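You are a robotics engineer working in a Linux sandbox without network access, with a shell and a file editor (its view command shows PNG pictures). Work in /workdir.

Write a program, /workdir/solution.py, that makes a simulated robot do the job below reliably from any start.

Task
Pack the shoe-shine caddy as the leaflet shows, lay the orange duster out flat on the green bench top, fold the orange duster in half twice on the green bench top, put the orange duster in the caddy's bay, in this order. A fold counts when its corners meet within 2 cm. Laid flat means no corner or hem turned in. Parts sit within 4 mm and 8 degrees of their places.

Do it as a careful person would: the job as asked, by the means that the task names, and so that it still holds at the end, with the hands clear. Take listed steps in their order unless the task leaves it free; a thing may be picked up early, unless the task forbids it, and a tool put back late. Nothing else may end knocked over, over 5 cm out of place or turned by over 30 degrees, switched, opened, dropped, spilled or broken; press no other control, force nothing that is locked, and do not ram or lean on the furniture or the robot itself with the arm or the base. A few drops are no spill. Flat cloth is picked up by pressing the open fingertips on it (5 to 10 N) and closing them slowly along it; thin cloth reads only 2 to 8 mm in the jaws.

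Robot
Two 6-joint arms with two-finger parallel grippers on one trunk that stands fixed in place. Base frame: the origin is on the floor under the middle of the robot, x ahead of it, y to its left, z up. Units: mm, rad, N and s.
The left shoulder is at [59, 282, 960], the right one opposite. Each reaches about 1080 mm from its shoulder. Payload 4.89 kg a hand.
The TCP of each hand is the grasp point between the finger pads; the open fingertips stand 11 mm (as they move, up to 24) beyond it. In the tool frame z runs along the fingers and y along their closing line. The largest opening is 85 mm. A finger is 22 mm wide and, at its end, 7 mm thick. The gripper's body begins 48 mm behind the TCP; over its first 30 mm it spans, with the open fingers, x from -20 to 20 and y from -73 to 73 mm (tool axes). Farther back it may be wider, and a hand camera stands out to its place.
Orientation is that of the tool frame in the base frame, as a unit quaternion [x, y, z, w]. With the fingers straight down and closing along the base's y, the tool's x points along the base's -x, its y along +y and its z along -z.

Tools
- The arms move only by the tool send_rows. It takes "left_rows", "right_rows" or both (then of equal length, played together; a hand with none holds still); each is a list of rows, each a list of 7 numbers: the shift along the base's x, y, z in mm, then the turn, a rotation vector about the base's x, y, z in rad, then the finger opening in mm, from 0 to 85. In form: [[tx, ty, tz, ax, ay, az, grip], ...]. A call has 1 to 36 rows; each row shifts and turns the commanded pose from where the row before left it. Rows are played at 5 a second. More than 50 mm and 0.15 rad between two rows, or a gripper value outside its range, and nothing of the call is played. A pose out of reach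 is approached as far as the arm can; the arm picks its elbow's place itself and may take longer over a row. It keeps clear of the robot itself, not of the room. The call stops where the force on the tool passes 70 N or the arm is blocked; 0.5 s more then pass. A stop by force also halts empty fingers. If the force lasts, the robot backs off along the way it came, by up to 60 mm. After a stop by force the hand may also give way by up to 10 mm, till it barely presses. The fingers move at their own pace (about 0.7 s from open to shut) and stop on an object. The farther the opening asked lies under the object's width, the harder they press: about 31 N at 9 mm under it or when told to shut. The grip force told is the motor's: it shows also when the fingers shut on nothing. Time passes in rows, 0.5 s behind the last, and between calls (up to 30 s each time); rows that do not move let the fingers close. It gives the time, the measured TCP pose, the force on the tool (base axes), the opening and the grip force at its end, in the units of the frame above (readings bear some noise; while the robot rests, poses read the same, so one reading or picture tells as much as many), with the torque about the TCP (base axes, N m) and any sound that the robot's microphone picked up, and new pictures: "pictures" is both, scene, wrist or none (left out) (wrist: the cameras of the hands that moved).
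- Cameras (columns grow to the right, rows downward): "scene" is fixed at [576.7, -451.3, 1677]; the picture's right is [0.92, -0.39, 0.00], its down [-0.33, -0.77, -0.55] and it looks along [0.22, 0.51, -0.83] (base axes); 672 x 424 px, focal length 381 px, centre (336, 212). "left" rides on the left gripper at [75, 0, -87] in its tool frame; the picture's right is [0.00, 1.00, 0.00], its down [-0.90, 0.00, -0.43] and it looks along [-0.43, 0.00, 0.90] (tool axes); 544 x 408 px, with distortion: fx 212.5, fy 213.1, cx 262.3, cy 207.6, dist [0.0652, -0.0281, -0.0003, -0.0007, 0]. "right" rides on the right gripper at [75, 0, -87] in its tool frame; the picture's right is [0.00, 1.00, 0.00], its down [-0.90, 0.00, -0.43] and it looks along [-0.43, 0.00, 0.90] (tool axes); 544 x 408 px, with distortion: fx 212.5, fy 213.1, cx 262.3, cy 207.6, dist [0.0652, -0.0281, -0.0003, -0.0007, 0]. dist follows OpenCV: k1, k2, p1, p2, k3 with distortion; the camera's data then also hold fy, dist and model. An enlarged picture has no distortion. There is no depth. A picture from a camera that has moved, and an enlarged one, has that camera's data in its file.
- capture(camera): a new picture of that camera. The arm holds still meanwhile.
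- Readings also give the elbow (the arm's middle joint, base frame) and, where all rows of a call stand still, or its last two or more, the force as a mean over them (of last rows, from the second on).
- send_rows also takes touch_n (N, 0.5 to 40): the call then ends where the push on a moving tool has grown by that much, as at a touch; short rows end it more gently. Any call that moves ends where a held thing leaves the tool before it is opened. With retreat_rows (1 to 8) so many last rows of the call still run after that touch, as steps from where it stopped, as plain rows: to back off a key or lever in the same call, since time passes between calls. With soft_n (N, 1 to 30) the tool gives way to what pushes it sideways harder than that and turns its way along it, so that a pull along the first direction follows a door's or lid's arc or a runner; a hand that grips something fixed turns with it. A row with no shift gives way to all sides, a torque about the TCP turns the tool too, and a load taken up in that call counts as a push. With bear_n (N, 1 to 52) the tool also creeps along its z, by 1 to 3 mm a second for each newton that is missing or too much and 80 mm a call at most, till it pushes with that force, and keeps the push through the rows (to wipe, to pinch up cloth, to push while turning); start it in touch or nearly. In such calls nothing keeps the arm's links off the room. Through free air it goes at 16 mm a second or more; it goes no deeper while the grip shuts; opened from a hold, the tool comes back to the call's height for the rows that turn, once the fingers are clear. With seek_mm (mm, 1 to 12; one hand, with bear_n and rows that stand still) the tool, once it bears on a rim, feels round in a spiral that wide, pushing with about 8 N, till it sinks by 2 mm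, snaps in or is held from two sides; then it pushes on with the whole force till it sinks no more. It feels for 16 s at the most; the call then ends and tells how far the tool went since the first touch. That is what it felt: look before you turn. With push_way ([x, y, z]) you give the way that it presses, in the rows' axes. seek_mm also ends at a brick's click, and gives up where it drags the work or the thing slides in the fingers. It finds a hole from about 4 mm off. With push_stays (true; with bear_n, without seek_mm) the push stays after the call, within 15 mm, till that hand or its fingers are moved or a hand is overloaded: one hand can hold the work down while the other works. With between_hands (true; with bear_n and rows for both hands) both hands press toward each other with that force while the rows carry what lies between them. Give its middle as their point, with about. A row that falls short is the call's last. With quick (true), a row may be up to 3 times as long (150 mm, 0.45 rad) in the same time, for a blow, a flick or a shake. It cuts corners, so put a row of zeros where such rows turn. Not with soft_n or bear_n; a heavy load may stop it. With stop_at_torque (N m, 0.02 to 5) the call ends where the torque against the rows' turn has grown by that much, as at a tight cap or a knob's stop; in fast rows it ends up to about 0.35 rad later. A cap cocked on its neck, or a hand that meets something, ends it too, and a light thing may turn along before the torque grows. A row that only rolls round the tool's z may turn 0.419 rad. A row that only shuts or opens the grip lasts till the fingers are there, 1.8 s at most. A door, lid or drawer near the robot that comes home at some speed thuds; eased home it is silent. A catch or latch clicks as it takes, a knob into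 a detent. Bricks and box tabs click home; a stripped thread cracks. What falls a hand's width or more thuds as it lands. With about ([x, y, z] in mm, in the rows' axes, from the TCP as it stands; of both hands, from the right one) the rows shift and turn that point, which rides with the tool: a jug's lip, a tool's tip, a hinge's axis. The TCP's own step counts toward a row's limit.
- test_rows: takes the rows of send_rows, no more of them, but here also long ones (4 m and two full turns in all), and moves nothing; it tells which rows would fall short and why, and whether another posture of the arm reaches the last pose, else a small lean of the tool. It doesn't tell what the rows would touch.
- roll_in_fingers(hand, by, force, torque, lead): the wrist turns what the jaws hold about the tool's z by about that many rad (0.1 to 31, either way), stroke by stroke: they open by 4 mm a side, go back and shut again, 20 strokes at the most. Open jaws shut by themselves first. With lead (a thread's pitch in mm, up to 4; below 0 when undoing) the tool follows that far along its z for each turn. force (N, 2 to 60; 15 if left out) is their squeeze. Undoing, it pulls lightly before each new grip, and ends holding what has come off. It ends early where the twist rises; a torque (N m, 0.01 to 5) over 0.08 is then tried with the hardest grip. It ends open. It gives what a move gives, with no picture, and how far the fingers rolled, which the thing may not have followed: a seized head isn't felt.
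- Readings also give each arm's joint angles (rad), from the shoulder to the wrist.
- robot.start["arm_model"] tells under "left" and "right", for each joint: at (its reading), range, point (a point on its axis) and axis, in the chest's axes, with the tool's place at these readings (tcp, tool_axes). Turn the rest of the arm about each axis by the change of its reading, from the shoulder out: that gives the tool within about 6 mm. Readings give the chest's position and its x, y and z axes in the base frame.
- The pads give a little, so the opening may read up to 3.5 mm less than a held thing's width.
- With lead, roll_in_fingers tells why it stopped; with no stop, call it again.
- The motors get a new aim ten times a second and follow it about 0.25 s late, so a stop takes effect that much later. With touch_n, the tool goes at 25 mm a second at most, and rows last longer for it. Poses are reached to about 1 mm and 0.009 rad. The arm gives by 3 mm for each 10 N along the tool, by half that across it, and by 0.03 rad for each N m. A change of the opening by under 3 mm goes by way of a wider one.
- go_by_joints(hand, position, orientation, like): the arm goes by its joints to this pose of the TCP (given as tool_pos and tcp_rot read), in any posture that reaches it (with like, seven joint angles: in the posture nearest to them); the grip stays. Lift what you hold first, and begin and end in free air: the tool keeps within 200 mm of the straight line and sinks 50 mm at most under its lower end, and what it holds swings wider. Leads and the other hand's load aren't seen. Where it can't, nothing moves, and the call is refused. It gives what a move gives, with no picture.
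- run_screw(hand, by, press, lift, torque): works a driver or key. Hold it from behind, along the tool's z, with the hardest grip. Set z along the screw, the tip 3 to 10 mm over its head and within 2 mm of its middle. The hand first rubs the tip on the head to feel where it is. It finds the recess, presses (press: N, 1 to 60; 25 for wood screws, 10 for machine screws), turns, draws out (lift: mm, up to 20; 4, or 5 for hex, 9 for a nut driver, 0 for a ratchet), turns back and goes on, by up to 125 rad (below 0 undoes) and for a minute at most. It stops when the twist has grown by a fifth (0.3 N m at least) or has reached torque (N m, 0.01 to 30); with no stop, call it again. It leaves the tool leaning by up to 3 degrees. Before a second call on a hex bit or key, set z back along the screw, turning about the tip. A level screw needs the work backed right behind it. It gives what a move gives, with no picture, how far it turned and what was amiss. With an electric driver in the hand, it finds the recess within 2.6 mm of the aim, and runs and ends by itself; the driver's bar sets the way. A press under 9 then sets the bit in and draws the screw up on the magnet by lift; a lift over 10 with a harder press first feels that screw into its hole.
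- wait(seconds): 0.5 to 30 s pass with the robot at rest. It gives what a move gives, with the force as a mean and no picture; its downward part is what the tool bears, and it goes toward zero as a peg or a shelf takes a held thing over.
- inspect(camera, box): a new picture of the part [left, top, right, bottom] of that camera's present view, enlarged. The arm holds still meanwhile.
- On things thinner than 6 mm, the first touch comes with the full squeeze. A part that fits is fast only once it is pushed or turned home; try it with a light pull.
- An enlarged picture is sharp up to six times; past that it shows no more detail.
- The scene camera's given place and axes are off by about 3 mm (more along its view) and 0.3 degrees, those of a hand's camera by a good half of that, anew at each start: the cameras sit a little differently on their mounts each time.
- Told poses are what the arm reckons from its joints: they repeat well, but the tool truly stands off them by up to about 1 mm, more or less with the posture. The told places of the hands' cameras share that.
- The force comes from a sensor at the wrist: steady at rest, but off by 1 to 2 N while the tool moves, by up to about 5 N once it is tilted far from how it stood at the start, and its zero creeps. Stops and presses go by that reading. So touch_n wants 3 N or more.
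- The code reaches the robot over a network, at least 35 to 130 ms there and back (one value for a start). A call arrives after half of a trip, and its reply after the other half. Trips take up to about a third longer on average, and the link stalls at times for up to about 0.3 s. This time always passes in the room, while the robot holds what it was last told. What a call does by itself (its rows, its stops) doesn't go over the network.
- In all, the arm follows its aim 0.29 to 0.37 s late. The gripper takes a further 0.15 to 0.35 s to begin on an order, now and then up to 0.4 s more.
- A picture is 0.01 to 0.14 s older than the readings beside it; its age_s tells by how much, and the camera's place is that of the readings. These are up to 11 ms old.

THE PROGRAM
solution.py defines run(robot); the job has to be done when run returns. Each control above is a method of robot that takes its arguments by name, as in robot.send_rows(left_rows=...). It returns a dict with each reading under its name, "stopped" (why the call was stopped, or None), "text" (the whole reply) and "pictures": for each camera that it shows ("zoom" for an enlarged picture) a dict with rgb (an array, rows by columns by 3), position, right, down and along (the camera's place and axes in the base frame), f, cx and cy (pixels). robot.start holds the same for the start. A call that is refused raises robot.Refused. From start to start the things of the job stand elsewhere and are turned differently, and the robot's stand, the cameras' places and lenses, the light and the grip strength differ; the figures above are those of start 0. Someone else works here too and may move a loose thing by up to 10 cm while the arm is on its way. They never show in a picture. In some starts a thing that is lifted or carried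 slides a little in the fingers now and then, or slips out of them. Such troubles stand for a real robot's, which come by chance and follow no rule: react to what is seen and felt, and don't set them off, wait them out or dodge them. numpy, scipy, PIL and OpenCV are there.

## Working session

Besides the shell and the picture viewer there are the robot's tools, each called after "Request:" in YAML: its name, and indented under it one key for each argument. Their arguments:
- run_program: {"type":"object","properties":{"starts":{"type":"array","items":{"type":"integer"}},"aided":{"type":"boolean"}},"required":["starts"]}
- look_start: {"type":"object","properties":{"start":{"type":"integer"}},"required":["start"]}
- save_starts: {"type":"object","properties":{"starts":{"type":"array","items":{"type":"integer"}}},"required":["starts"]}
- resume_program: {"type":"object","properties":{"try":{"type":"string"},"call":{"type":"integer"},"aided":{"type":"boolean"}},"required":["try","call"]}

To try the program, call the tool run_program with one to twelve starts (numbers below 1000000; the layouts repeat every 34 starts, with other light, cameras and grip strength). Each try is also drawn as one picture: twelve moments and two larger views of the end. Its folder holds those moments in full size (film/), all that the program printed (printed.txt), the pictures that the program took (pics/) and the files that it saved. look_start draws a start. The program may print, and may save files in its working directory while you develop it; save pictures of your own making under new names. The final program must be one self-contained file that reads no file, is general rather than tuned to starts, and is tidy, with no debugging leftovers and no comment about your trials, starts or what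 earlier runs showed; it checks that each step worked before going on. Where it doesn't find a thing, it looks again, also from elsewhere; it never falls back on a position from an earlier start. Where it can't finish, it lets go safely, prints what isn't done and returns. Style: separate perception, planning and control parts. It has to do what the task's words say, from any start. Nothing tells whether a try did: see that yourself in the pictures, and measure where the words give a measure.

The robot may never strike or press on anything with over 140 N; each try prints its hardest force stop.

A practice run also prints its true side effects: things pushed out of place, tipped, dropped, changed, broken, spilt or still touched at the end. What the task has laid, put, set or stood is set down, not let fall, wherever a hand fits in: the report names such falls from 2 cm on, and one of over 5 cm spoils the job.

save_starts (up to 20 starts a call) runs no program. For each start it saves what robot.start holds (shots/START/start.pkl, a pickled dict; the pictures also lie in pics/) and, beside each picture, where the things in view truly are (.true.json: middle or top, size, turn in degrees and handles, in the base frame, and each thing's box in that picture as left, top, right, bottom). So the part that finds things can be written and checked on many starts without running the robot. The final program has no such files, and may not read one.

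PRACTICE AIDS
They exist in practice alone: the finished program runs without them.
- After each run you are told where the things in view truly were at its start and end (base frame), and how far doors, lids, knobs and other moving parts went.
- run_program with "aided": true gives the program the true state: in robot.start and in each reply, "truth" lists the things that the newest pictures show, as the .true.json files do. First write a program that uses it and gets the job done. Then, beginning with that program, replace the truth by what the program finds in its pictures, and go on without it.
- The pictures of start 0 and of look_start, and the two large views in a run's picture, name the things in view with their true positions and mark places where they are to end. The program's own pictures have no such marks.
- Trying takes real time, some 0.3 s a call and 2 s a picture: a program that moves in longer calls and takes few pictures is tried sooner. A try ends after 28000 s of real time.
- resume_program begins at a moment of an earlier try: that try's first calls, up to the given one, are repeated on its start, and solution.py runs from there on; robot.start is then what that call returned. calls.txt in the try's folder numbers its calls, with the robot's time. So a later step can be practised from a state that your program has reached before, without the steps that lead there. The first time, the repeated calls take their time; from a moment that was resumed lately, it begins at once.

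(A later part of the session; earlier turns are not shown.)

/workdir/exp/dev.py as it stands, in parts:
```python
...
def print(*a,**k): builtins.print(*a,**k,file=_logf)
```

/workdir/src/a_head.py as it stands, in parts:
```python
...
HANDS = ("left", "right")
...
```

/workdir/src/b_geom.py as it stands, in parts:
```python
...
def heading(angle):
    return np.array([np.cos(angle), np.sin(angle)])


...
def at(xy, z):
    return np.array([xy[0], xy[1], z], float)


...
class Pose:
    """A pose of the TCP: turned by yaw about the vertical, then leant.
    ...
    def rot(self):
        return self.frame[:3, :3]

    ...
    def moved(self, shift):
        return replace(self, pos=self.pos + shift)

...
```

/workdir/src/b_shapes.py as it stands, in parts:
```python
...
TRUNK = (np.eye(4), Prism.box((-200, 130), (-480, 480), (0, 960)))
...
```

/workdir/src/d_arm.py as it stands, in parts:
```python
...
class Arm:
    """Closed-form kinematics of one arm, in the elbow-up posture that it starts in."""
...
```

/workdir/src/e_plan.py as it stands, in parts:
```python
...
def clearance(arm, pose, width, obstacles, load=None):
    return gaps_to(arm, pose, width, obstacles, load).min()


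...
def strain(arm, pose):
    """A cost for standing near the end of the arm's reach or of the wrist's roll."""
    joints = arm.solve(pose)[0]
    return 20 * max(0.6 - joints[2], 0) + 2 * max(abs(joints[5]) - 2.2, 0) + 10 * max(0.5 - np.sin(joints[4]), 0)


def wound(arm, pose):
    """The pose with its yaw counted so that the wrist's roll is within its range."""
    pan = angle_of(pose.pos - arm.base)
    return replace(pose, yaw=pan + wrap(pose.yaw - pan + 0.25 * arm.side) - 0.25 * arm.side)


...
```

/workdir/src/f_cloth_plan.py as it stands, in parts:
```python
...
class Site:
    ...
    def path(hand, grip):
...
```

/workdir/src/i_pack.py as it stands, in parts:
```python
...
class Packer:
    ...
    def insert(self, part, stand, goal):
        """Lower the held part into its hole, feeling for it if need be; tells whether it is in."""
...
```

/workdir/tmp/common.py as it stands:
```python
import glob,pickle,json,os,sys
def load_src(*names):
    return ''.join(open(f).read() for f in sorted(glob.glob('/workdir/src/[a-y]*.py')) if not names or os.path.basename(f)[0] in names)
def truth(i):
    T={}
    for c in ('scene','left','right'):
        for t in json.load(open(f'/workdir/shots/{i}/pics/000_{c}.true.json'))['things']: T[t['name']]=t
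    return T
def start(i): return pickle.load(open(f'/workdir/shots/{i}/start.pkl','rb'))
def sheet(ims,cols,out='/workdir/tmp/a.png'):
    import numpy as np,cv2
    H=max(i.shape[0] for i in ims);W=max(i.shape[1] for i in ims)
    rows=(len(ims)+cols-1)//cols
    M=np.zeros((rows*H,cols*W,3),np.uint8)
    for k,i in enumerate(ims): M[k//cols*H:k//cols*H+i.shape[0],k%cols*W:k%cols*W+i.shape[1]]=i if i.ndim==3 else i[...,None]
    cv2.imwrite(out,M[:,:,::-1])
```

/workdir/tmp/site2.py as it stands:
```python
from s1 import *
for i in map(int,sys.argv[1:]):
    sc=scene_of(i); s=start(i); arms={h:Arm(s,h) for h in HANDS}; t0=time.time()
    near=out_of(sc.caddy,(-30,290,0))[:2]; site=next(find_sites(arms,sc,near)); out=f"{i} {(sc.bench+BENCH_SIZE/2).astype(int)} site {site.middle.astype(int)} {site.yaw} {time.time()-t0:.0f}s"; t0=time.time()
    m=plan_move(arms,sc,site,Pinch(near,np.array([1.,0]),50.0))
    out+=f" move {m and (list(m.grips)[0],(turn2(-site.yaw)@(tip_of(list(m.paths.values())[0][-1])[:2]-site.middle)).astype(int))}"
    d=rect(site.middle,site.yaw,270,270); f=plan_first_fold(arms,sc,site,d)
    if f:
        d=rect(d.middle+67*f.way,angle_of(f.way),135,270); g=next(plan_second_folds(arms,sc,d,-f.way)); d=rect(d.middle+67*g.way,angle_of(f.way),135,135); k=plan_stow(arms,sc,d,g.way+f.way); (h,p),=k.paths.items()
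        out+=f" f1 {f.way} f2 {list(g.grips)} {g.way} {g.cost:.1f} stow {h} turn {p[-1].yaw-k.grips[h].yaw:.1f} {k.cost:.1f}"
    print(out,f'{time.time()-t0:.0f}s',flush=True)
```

```bash
cd /workdir; cat tmp/s1.py; grep -n "class Scene" -A75 src/c2_things.py; python3 tmp/site2.py 1 2 3 4 5 6 7 9 2>&1 | cut -c1-220
```

```text
from common import *
import time,pl1
exec(load_src())
np.set_printoptions(precision=2,suppress=True,linewidth=200)
def scene_of(i,packed=True):
    T=pl1.true_scene(i); sc=Scene([Part(k,c,q.frame,q.hole,packed=packed) for (k,c),q in zip([(k,c) for k in LEAFLET_ORDER for c in k.colours],T.parts)],T.caddy,T.bench)
    sc.leaflet=[(f,Prism(**{k:getattr(p,k) for k in('half_length','half_width','low','high','rounding','middle')})) for f,p in T.leaflet]; return sc
def rect(c,yaw,a,b):
    r=Prism(a/2,b/2,0,0).rim(0)[:,:2]; r=np.linspace(r,np.roll(r,-1,0),200,endpoint=False).transpose(1,0,2).reshape(-1,2); return Duster(c+r@turn2(yaw).T,True)
if __name__=='__main__':
  for i in map(int,sys.argv[1:]):
    sc=scene_of(i); s=start(i); arms={h:Arm(s,h) for h in HANDS}; t0=time.time()
    d={**truth(i),**truth(i+34)}['orange duster']; site=next(find_sites(arms,sc,np.array(d['centre'][:2])),None); t1=time.time()
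    out=f"{i} {(sc.bench+BENCH_SIZE/2).astype(int)} site {site.middle-sc.caddy[:2,3]} {site.yaw}"
    h=plan_fold(arms,sc,rect(site.middle,site.yaw,270,270),0)
    if h:
        w=h.pinches['left'].inward; out+=f" f1 way {w} cost {h.cost:.1f}"; c=site.middle+w*67
        h=plan_fold(arms,sc,rect(c,angle_of(w),138,270),1)
    if h:
        (hand,p),=h.pinches.items(); out+=f" f2 {hand} {p.inward} {h.cost:.1f}"; c=c+p.inward*67
        h=plan_stow(arms,sc,rect(c,angle_of(w),138,138),-p.inward)
    if h: out+=f" stow {list(h.grips)} {h.cost:.1f}"
    print(out,f'{t1-t0:.0f}s {time.time()-t1:.0f}s',flush=True)
26:class Scene:
27-    """What is known of the things on the bench."""
28-    parts: list
29-    caddy: np.ndarray = None
30-    bench: np.ndarray = None  # its front right corner
31-    leaflet: list = field(default_factory=list)
32-
33-    @property
34-    def loose(self):
35-        return [part for part in self.parts if not part.packed]
36-
37-    @property
38-    def packed(self):
39-        return [part for part in self.parts if part.packed]
40-
41-    @property
42-    def missing(self):
43-        return {part for part in self.loose if part.frame is None}
44-
45-    def on_bench(self, xy, margin=0.0):
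46-        return np.all((xy > self.bench + margin) & (xy < self.bench + BENCH_SIZE - margin), -1)
47-
48-    def floor_at(self, xy):
49-        """The height of what a thing would rest on there: the bay's floor, the block with the holes or the bench."""
50-        point = into(self.caddy, at(xy, 0))
51-        return BENCH_Z + sum(piece.high for piece in (BAY, HOLE_BLOCK) if piece.side_distance(point) < 0)
52-
53-    def side_of(self, xy):
54-        """1 to the caddy's left, -1 to its right, 0 in line with it."""
55-        y = into(self.caddy, at(xy, 0))[1]
56-        return np.sign(y) * (abs(y) > BAY_BLOCK.half_width)
57-
58-    def seat(self, part):
59-        """The frame of a part that sits in its hole."""
60-        return self.caddy @ frame_at(at(part.hole, CADDY_FLOOR), np.pi / 2)
61-
62-    def frame_of(self, part):
63-        return self.seat(part) if part.packed else part.frame
64-
65-    def is_seated(self, part, frame):
66-        off = np.linalg.inv(self.seat(part)) @ frame
67-        askew = 0.0 if part.kind.round else abs(wrap(yaw_of(off), np.pi))
68-        return np.linalg.norm(out_of(off, part.kind.middle) - part.kind.middle) < 4.5 and max(tilt_of(off), askew) < 0.1
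69-
70-    def things(self, but=None):
71-        """What stands on the bench, as frames with prisms."""
72-        things = list(self.leaflet)
73-        if self.caddy is not None:
74-            things += [(self.caddy, piece) for piece in (HOLE_BLOCK, BAY, *BAY_WALLS)]
75-        for part in self.parts:
76-            if part is not but and self.frame_of(part) is not None:
77-                things += [(self.frame_of(part), piece) for piece in part.kind.bulk]
78-        return things
79-
80-    def room(self):
81-        """The bench, the walls and the shelf; till the bench is found, as near as they can be."""
82-        if self.bench is None:
83-            return [(frame_at(BENCH_Z * UP), BENCH_TOP), (frame_at((FAR, -495, BENCH_Z)), WALL_SHELF)]
84-        return [(frame_at(at(self.bench, BENCH_Z)), piece) for piece in (BENCH_TOP, WALL_SHELF, *WALLS)]
85-
86-
87-def large_patches(mask, share=1.0):
88-    """The largest patch of a mask, and those that have such a share of its size."""
89-    labels, _ = ndimage.label(mask)
90-    sizes = np.bincount(labels[mask], minlength=1)
91-    return mask & (sizes[labels] >= share * sizes.max())
92-
93-
94-def green_area(sights, grid):
95-    """The part of the bench that the sights show, with all that stands on it."""
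96-    maps = [colour_map([sight], grid.points(BENCH_Z), "green") for sight in sights]
97-    green = large_patches(ndimage.binary_opening(np.fmax.reduce(maps) > 0.6, iterations=2), 0.1)
98-    area = np.zeros(grid.shape, np.uint8)
99-    if green.any():
100-        cv2.fillConvexPoly(area, cv2.convexHull(np.argwhere(green)[:, ::-1].astype(np.int32)), 1)
101-    return area > 0
1 [630   0] site [560 340] -0.25 2s move ('left', array([-59, -99])) f1 [-0.97  0.25] f2 ['right'] [0.25 0.97] 0.5 stow left turn -2.9 0.7 2s
2 [930 100] site [810 365] -0.5 1s move ('left', array([-60, -99])) f1 [-0.88  0.48] f2 ['left'] [0.48 0.88] 0.6 stow left turn -2.6 0.7 1s
3 [780  50] site [635 315] -0.25 2s move ('left', array([ -60, -100])) f1 [-0.97  0.25] f2 ['left'] [0.25 0.97] 0.6 stow left turn -2.9 0.7 2s
4 [730 100] site [585 365] -0.25 2s move ('left', array([-59, -99])) f1 [-0.97  0.25] f2 ['left'] [0.25 0.97] 0.6 stow left turn -1.3 0.7 1s
5 [880  50] site [760 315] -0.5 1s move ('left', array([-60, -99])) f1 [-0.88  0.48] f2 ['left'] [0.48 0.88] 0.6 stow left turn -2.6 0.7 1s
6 [580 150] site [510 365] 0.0 2s move ('left', array([ -60, -100])) f1 [-1.  0.] f2 ['left'] [0. 1.] 0.6 stow left turn -1.6 0.7 2s
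7 [830  50] site [710 315] -0.5 2s move ('left', array([-60, -99])) f1 [-0.88  0.48] f2 ['left'] [0.48 0.88] 0.6 stow left turn -2.6 0.7 1s
9 [630 100] site [560 365] -0.25 2s move ('left', array([-59, -99])) f1 [-0.97  0.25] f2 ['left'] [0.25 0.97] 0.6 stow left turn -2.9 0.7 1s
```

View /workdir/runs/105_start244/film.png

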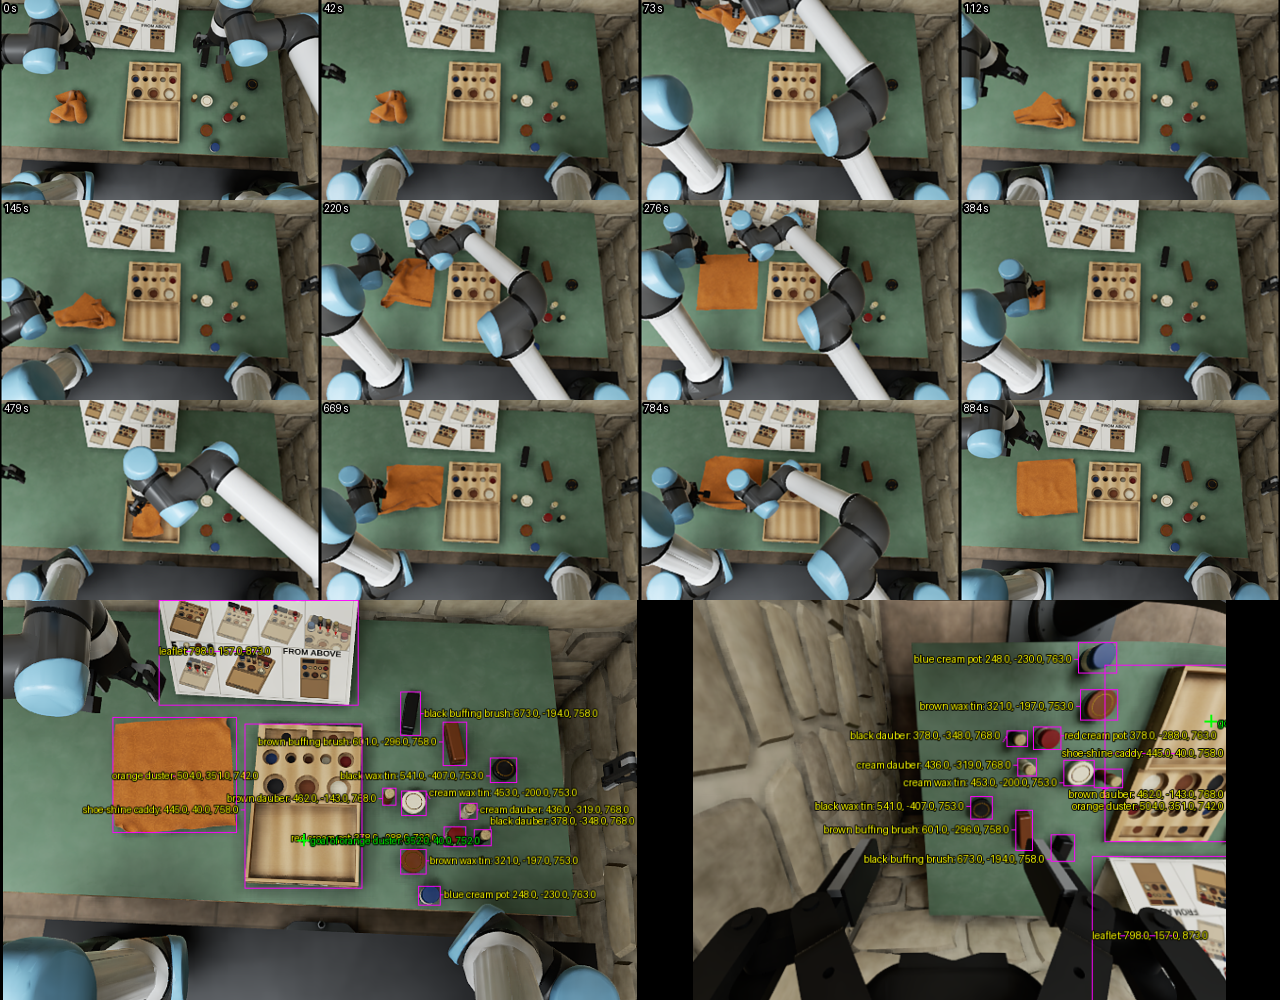

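```bash
cd /workdir/tmp; cat > eg.py <<'E'
from s1 import *
s=start(6); arms={h:Arm(s,h) for h in HANDS}; a=arms['left']; print(a.base,a.upper,a.fore,a.offset,a.tool,a.limits)
for xe in (225,275,325,425,525,625):
  print('edge',xe)
  for hand in HANDS:
    arm=arms[hand]
    for th in (0.6,0.8,1.1,1.4):
      line=''
      for psi in (-1.2,-0.8,-0.4,0,0.4,0.8,1.2):
        ok=[]
        for y in range(200,801,50):
            for side in (1,-1):
                p=Pose(np.zeros(3),psi+side*np.pi/2,th*heading(psi)); p=wound(arm,p.moved(at((xe-8,y),750)-20*p.rot[:,2]))
                ps=[p,p.moved(at(-45*heading(psi),-20))]
                if all(clearance(arm,q,50,[TRUNK])>20 and strain(arm,q)<3 for q in ps): ok.append(y)
        if ok: line+=f' {psi}:{min(ok)}-{max(ok)}'
      if line: print('  ',hand,th,line)
E
python3 eg.py; python3 - <<'E'
from common import *
for k,t in truth(2).items():
    if 'bench' in k or 'drawer' in k or 'vice' in k: print(k,{a:b for a,b in t.items() if a!='box'})
print(list(truth(2)))
E
```

```text
[ 60.  420.  959.8] 424.9677219215281 392.02195084196103 134.0037599366451 242.04981 [[-2.97  2.97]
 [-1.66  1.95]
 [ 0.03  2.86]
 [-1.15  4.76]
 [-2.97  2.97]
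 [-3.05  3.05]]
edge 225
   left 0.6  -1.2:550-800 -0.8:600-800 -0.4:650-800 0:750-800 0.4:800-800
   left 0.8  -1.2:500-800 -0.8:600-800 -0.4:650-800 0:750-800 0.4:800-800
   left 1.1  -1.2:450-800 -0.8:550-800 -0.4:600-800 0:700-800
   left 1.4  -1.2:450-800 -0.8:500-800 -0.4:600-800 0:700-800 0.4:800-800
edge 275
   left 0.6  -1.2:550-800 -0.8:600-800 -0.4:650-800 0:750-800 0.4:800-800
   left 0.8  -1.2:500-800 -0.8:550-800 -0.4:650-800 0:750-800
   left 1.1  -1.2:450-800 -0.8:550-800 -0.4:600-800 0:700-800
   left 1.4  -1.2:450-800 -0.8:550-800 -0.4:600-800 0:700-800 0.4:800-800
edge 325
   left 0.6  -1.2:500-800 -0.8:600-800 -0.4:650-800 0:750-800 0.4:800-800 1.2:800-800
   left 0.8  -1.2:450-800 -0.8:550-800 -0.4:650-800 0:750-800 0.4:800-800
   left 1.1  -1.2:400-800 -0.8:500-800 -0.4:600-800 0:700-800
   left 1.4  -1.2:350-800 -0.8:500-800 -0.4:550-800 0:700-800 1.2:200-200
   right 0.6  -1.2:200-250 1.2:200-550
   right 0.8  -1.2:200-200 1.2:300-550
   right 1.1  1.2:400-550
   right 1.4  1.2:250-450
edge 425
   left 0.6  -1.2:350-800 -0.8:500-800 -0.4:600-800 0:700-800 0.4:750-800 0.8:200-800 1.2:200-800
   left 0.8  -1.2:300-800 -0.8:500-800 -0.4:600-800 0:700-800 0.4:750-800 0.8:750-800 1.2:200-800
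   left 1.1  -1.2:300-800 -0.8:450-800 -0.4:600-800 0:700-800 0.4:800-800 1.2:200-600
   left 1.4  -1.2:200-800 -0.8:400-800 -0.4:550-800 0:650-750 1.2:200-250
   right 0.6  -1.2:200-250 -0.8:200-300 -0.4:200-350 0.4:200-500 0.8:200-500 1.2:200-500
   right 0.8  -1.2:200-200 -0.8:200-250 0.8:200-500 1.2:200-550
   right 1.1  -0.8:200-200 0.8:200-500 1.2:200-500
   right 1.4  0.8:200-350 1.2:200-450
edge 525
   left 0.6  -1.2:200-800 -0.8:200-800 -0.4:200-800 0:200-800 0.4:200-800 0.8:200-800 1.2:200-800
   left 0.8  -1.2:200-800 -0.8:200-800 -0.4:200-800 0:200-800 0.4:200-800 0.8:200-800 1.2:200-800
   left 1.1  -1.2:200-800 -0.8:350-800 -0.4:500-800 0:650-800 0.4:200-800 0.8:200-800 1.2:200-800
   left 1.4  -1.2:250-800 -0.8:400-800 -0.4:600-800 0.4:200-200 0.8:400-400 1.2:600-600
   right 0.6  -1.2:200-200 -0.8:200-250 -0.4:200-350 0:200-400 0.4:200-450 0.8:200-500 1.2:200-500
   right 0.8  -0.8:200-250 -0.4:200-350 0:200-400 0.4:200-450 0.8:200-500 1.2:200-500
   right 1.1  -0.8:200-200 -0.4:200-300 0:200-350 0.4:200-400 0.8:200-450 1.2:200-500
   right 1.4  0:200-200 0.4:200-250 0.8:200-400 1.2:200-500
edge 625
   left 0.6  -1.2:200-800 -0.8:200-800 -0.4:200-800 0:200-800 0.4:200-800 0.8:200-800 1.2:200-800
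   left 0.8  -1.2:200-800 -0.8:200-800 -0.4:200-800 0:200-800 0.4:200-800 0.8:200-800 1.2:200-800
   left 1.1  -1.2:200-800 -0.8:200-800 -0.4:200-800 0:200-800 0.4:200-800 0.8:200-800 1.2:200-800
   left 1.4  -1.2:300-800 -0.8:200-800 -0.4:450-500 0:650-800 0.4:200-800 0.8:350-500 1.2:600-800
   right 0.6  -0.8:200-200 -0.4:200-300 0:200-350 0.4:200-400 0.8:200-400 1.2:200-450
   right 0.8  -0.8:200-200 -0.4:200-300 0:200-350 0.4:200-400 0.8:200-450 1.2:200-450
   right 1.1  -0.4:200-250 0:200-300 0.4:200-400 0.8:200-450 1.2:200-450
   right 1.4  0:200-200 0.4:200-300 0.8:200-400 1.2:200-450
green bench top {'name': 'green bench top', 'top': [930.0, 100.0, 740.0], 'size': [1390.0, 710.0], 'yaw': -90.0}
['black wax tin', 'brown wax tin', 'cream wax tin', 'black dauber', 'brown dauber', 'cream dauber', 'blue cream pot', 'red cream pot', 'black buffing brush', 'brown buffing brush', 'orange duster', 'green bench top', "caddy's bay", 'shoe-shine caddy']
```

```bash
cd /workdir; head -qn1 runs/105_*/dev.txt runs/098_*/dev.txt runs/090_*/dev.txt | cut -c1-60 | tr '\n' '|'; grep -n "def find_bench" -A22 src/c2_things.py; python3 - <<'E'
import sys; sys.path.insert(0,'tmp')
from common import *
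import numpy as np,cv2
ims=[cv2.imread(f'/workdir/shots/{i}/pics/000_{c}.png')[:,:,::-1] for i,c in((2,'left'),(11,'left'),(2,'scene'),(11,'scene'))]
sheet(ims,2)
E
```

```text
bench [630.   0.] err [-3. -1.] caddy err [0.2 1.1] leaflet |bench [930. 100.] err [-7. -1.] caddy err [-1.5 -0.2] leafle|bench [780.  50.] err [-1.  1.] caddy err [-0.9  0.1] leafle|bench [730. 100.] err [-3. -5.] caddy err [ 1.7 -0.1] leafle|bench [880.  50.] err [-5.  5.] caddy err [ 1.4 -0.1] leafle|bench [580. 150.] err [-1.  1.] caddy err [1.1 0.5] leaflet |bench [830.  50.] err [-3. -3.] caddy err [0.5 1.3] leaflet |bench [630. 100.] err [-3. -1.] caddy err [-0.3  0.4] leafle|bench [830. 100.] err [-3. -1.] caddy err [-0.5 -0.7] leafle|bench [980.   0.] err [-1. -1.] caddy err [1.1 1.1] leaflet |bench [880. 100.] err [-1.  3.] caddy err [-0.6 -0. ] leafle|bench [780.  50.] err [-5. -7.] caddy err [-0.4 -1.7] leafle|bench [630.   0.] err [-3.  3.] caddy err [ 0.3 -0.9] leafle|GAVE UP Trouble('the caddy is lost from sight')|bench [780.  50.] err [-1. -7.] caddy err [ 2.1 -0.2] leafle|bench [880.  50.] err [-5.  1.] caddy err [-0.7 -0.2] leafle|bench [580. 150.] err [-5. -3.] caddy err [-0.6 -1. ] leafle|bench [830.  50.] err [-3. -3.] caddy err [1.1 0.4] leaflet |bench [630. 100.] err [-3.  3.] caddy err [-0.1  0.8] leafle|bench [980.   0.] err [-1. -1.] caddy err [0.5 0.3] leaflet |bench [880. 100.] err [-1. -5.] caddy err [2.3 0.8] leaflet |bench [930.  50.] err [ 1. -3.] caddy err [-0.  -1.6] leafle|bench [780. 150.] err [-1.  1.] caddy err [-0.1 -0.3] leafle|bench [930. 100.] err [-3. -1.] caddy err [-0.5 -1.5] leafle|bench [980. 200.] err [-5. -1.] caddy err [0.5 0.9] leaflet |bench [630.   0.] err [-3. -1.] caddy err [1.  1.7] leaflet |bench [930. 100.] err [-3. -1.] caddy err [-0.6 -0.2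] leafle|bench [880.  50.] err [-5. -3.] caddy err [-0.6  0.9] leafle|bench [830.  50.] err [ 1. -3.] caddy err [ 1.  -0.7] leafle|bench [930. 200.] err [ 1. -1.] caddy err [1.6 1.1] leaflet |bench [580. 150.] err [-5.  1.] caddy err [-1.9 -0.1] leafle|bench [930. 150.] err [-3.  1.] caddy err [-1.7 -0.2] leafle|GAVE UP Trouble('the caddy is not to be seen')|bench [780. 150.] err [-1.  5.] caddy err [1.6 1.5] leaflet |bench [930. 100.] err [-7. -1.] caddy err [-0.9  1.2] leafle|bench [830. 100.] err [-3. -1.] caddy err [-1.4  0.6] leafle|104:def find_bench(sights):
105-    """The bench's front right corner."""
106-    grid = Grid((100, -1000), (1500, 1100), 4.0)
107-    cells = np.argwhere(green_area(sights, grid))
108-    return grid.place(np.percentile(cells, 0.3, axis=0)) if len(cells) else None
109-
110-
111-def find_caddy(sight, scene):
112-    """The caddy's frame and the share of its outlines that the sight bears out."""
113-    grid = Grid((100, -800), (1400, 900), 5.0)
114-    wood, green = (colour_map([sight], grid.points(BENCH_Z + CADDY_TOP), colour) for colour in ("wood", "green"))
115-    whole = Prism(185, 120, 0, 0)
116-    score, xy, yaw = search_shape(wood - green, grid, whole, np.arange(0, np.pi, np.pi / 36), green_area([sight], grid))
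117-    if score < 0.85:
118-        return None, 0.0
119-    frames = [frame_at(at(xy, BENCH_Z), wrap(yaw + turn)) for turn in (0, np.pi)]
120-    return fit_caddy(sight, replace(scene, caddy=max(frames, key=partial(dots_shown, sight))), (12.0, 8.0, 5.0, 3.0))
121-
122-
123-def dots_shown(sight, caddy):
124-    """How much of the tins' and pots' holes is dark, if the caddy stands so."""
125-    floors = np.array([Prism.disc(7, 0, 0, hole).rim(CADDY_FLOOR) for hole in (*TIN.holes, *POT.holes)])
126-    return np.nansum([colour_map([sight], out_of(caddy, floors), colour) for colour in ("black", "brown", "red", "blue")])
```

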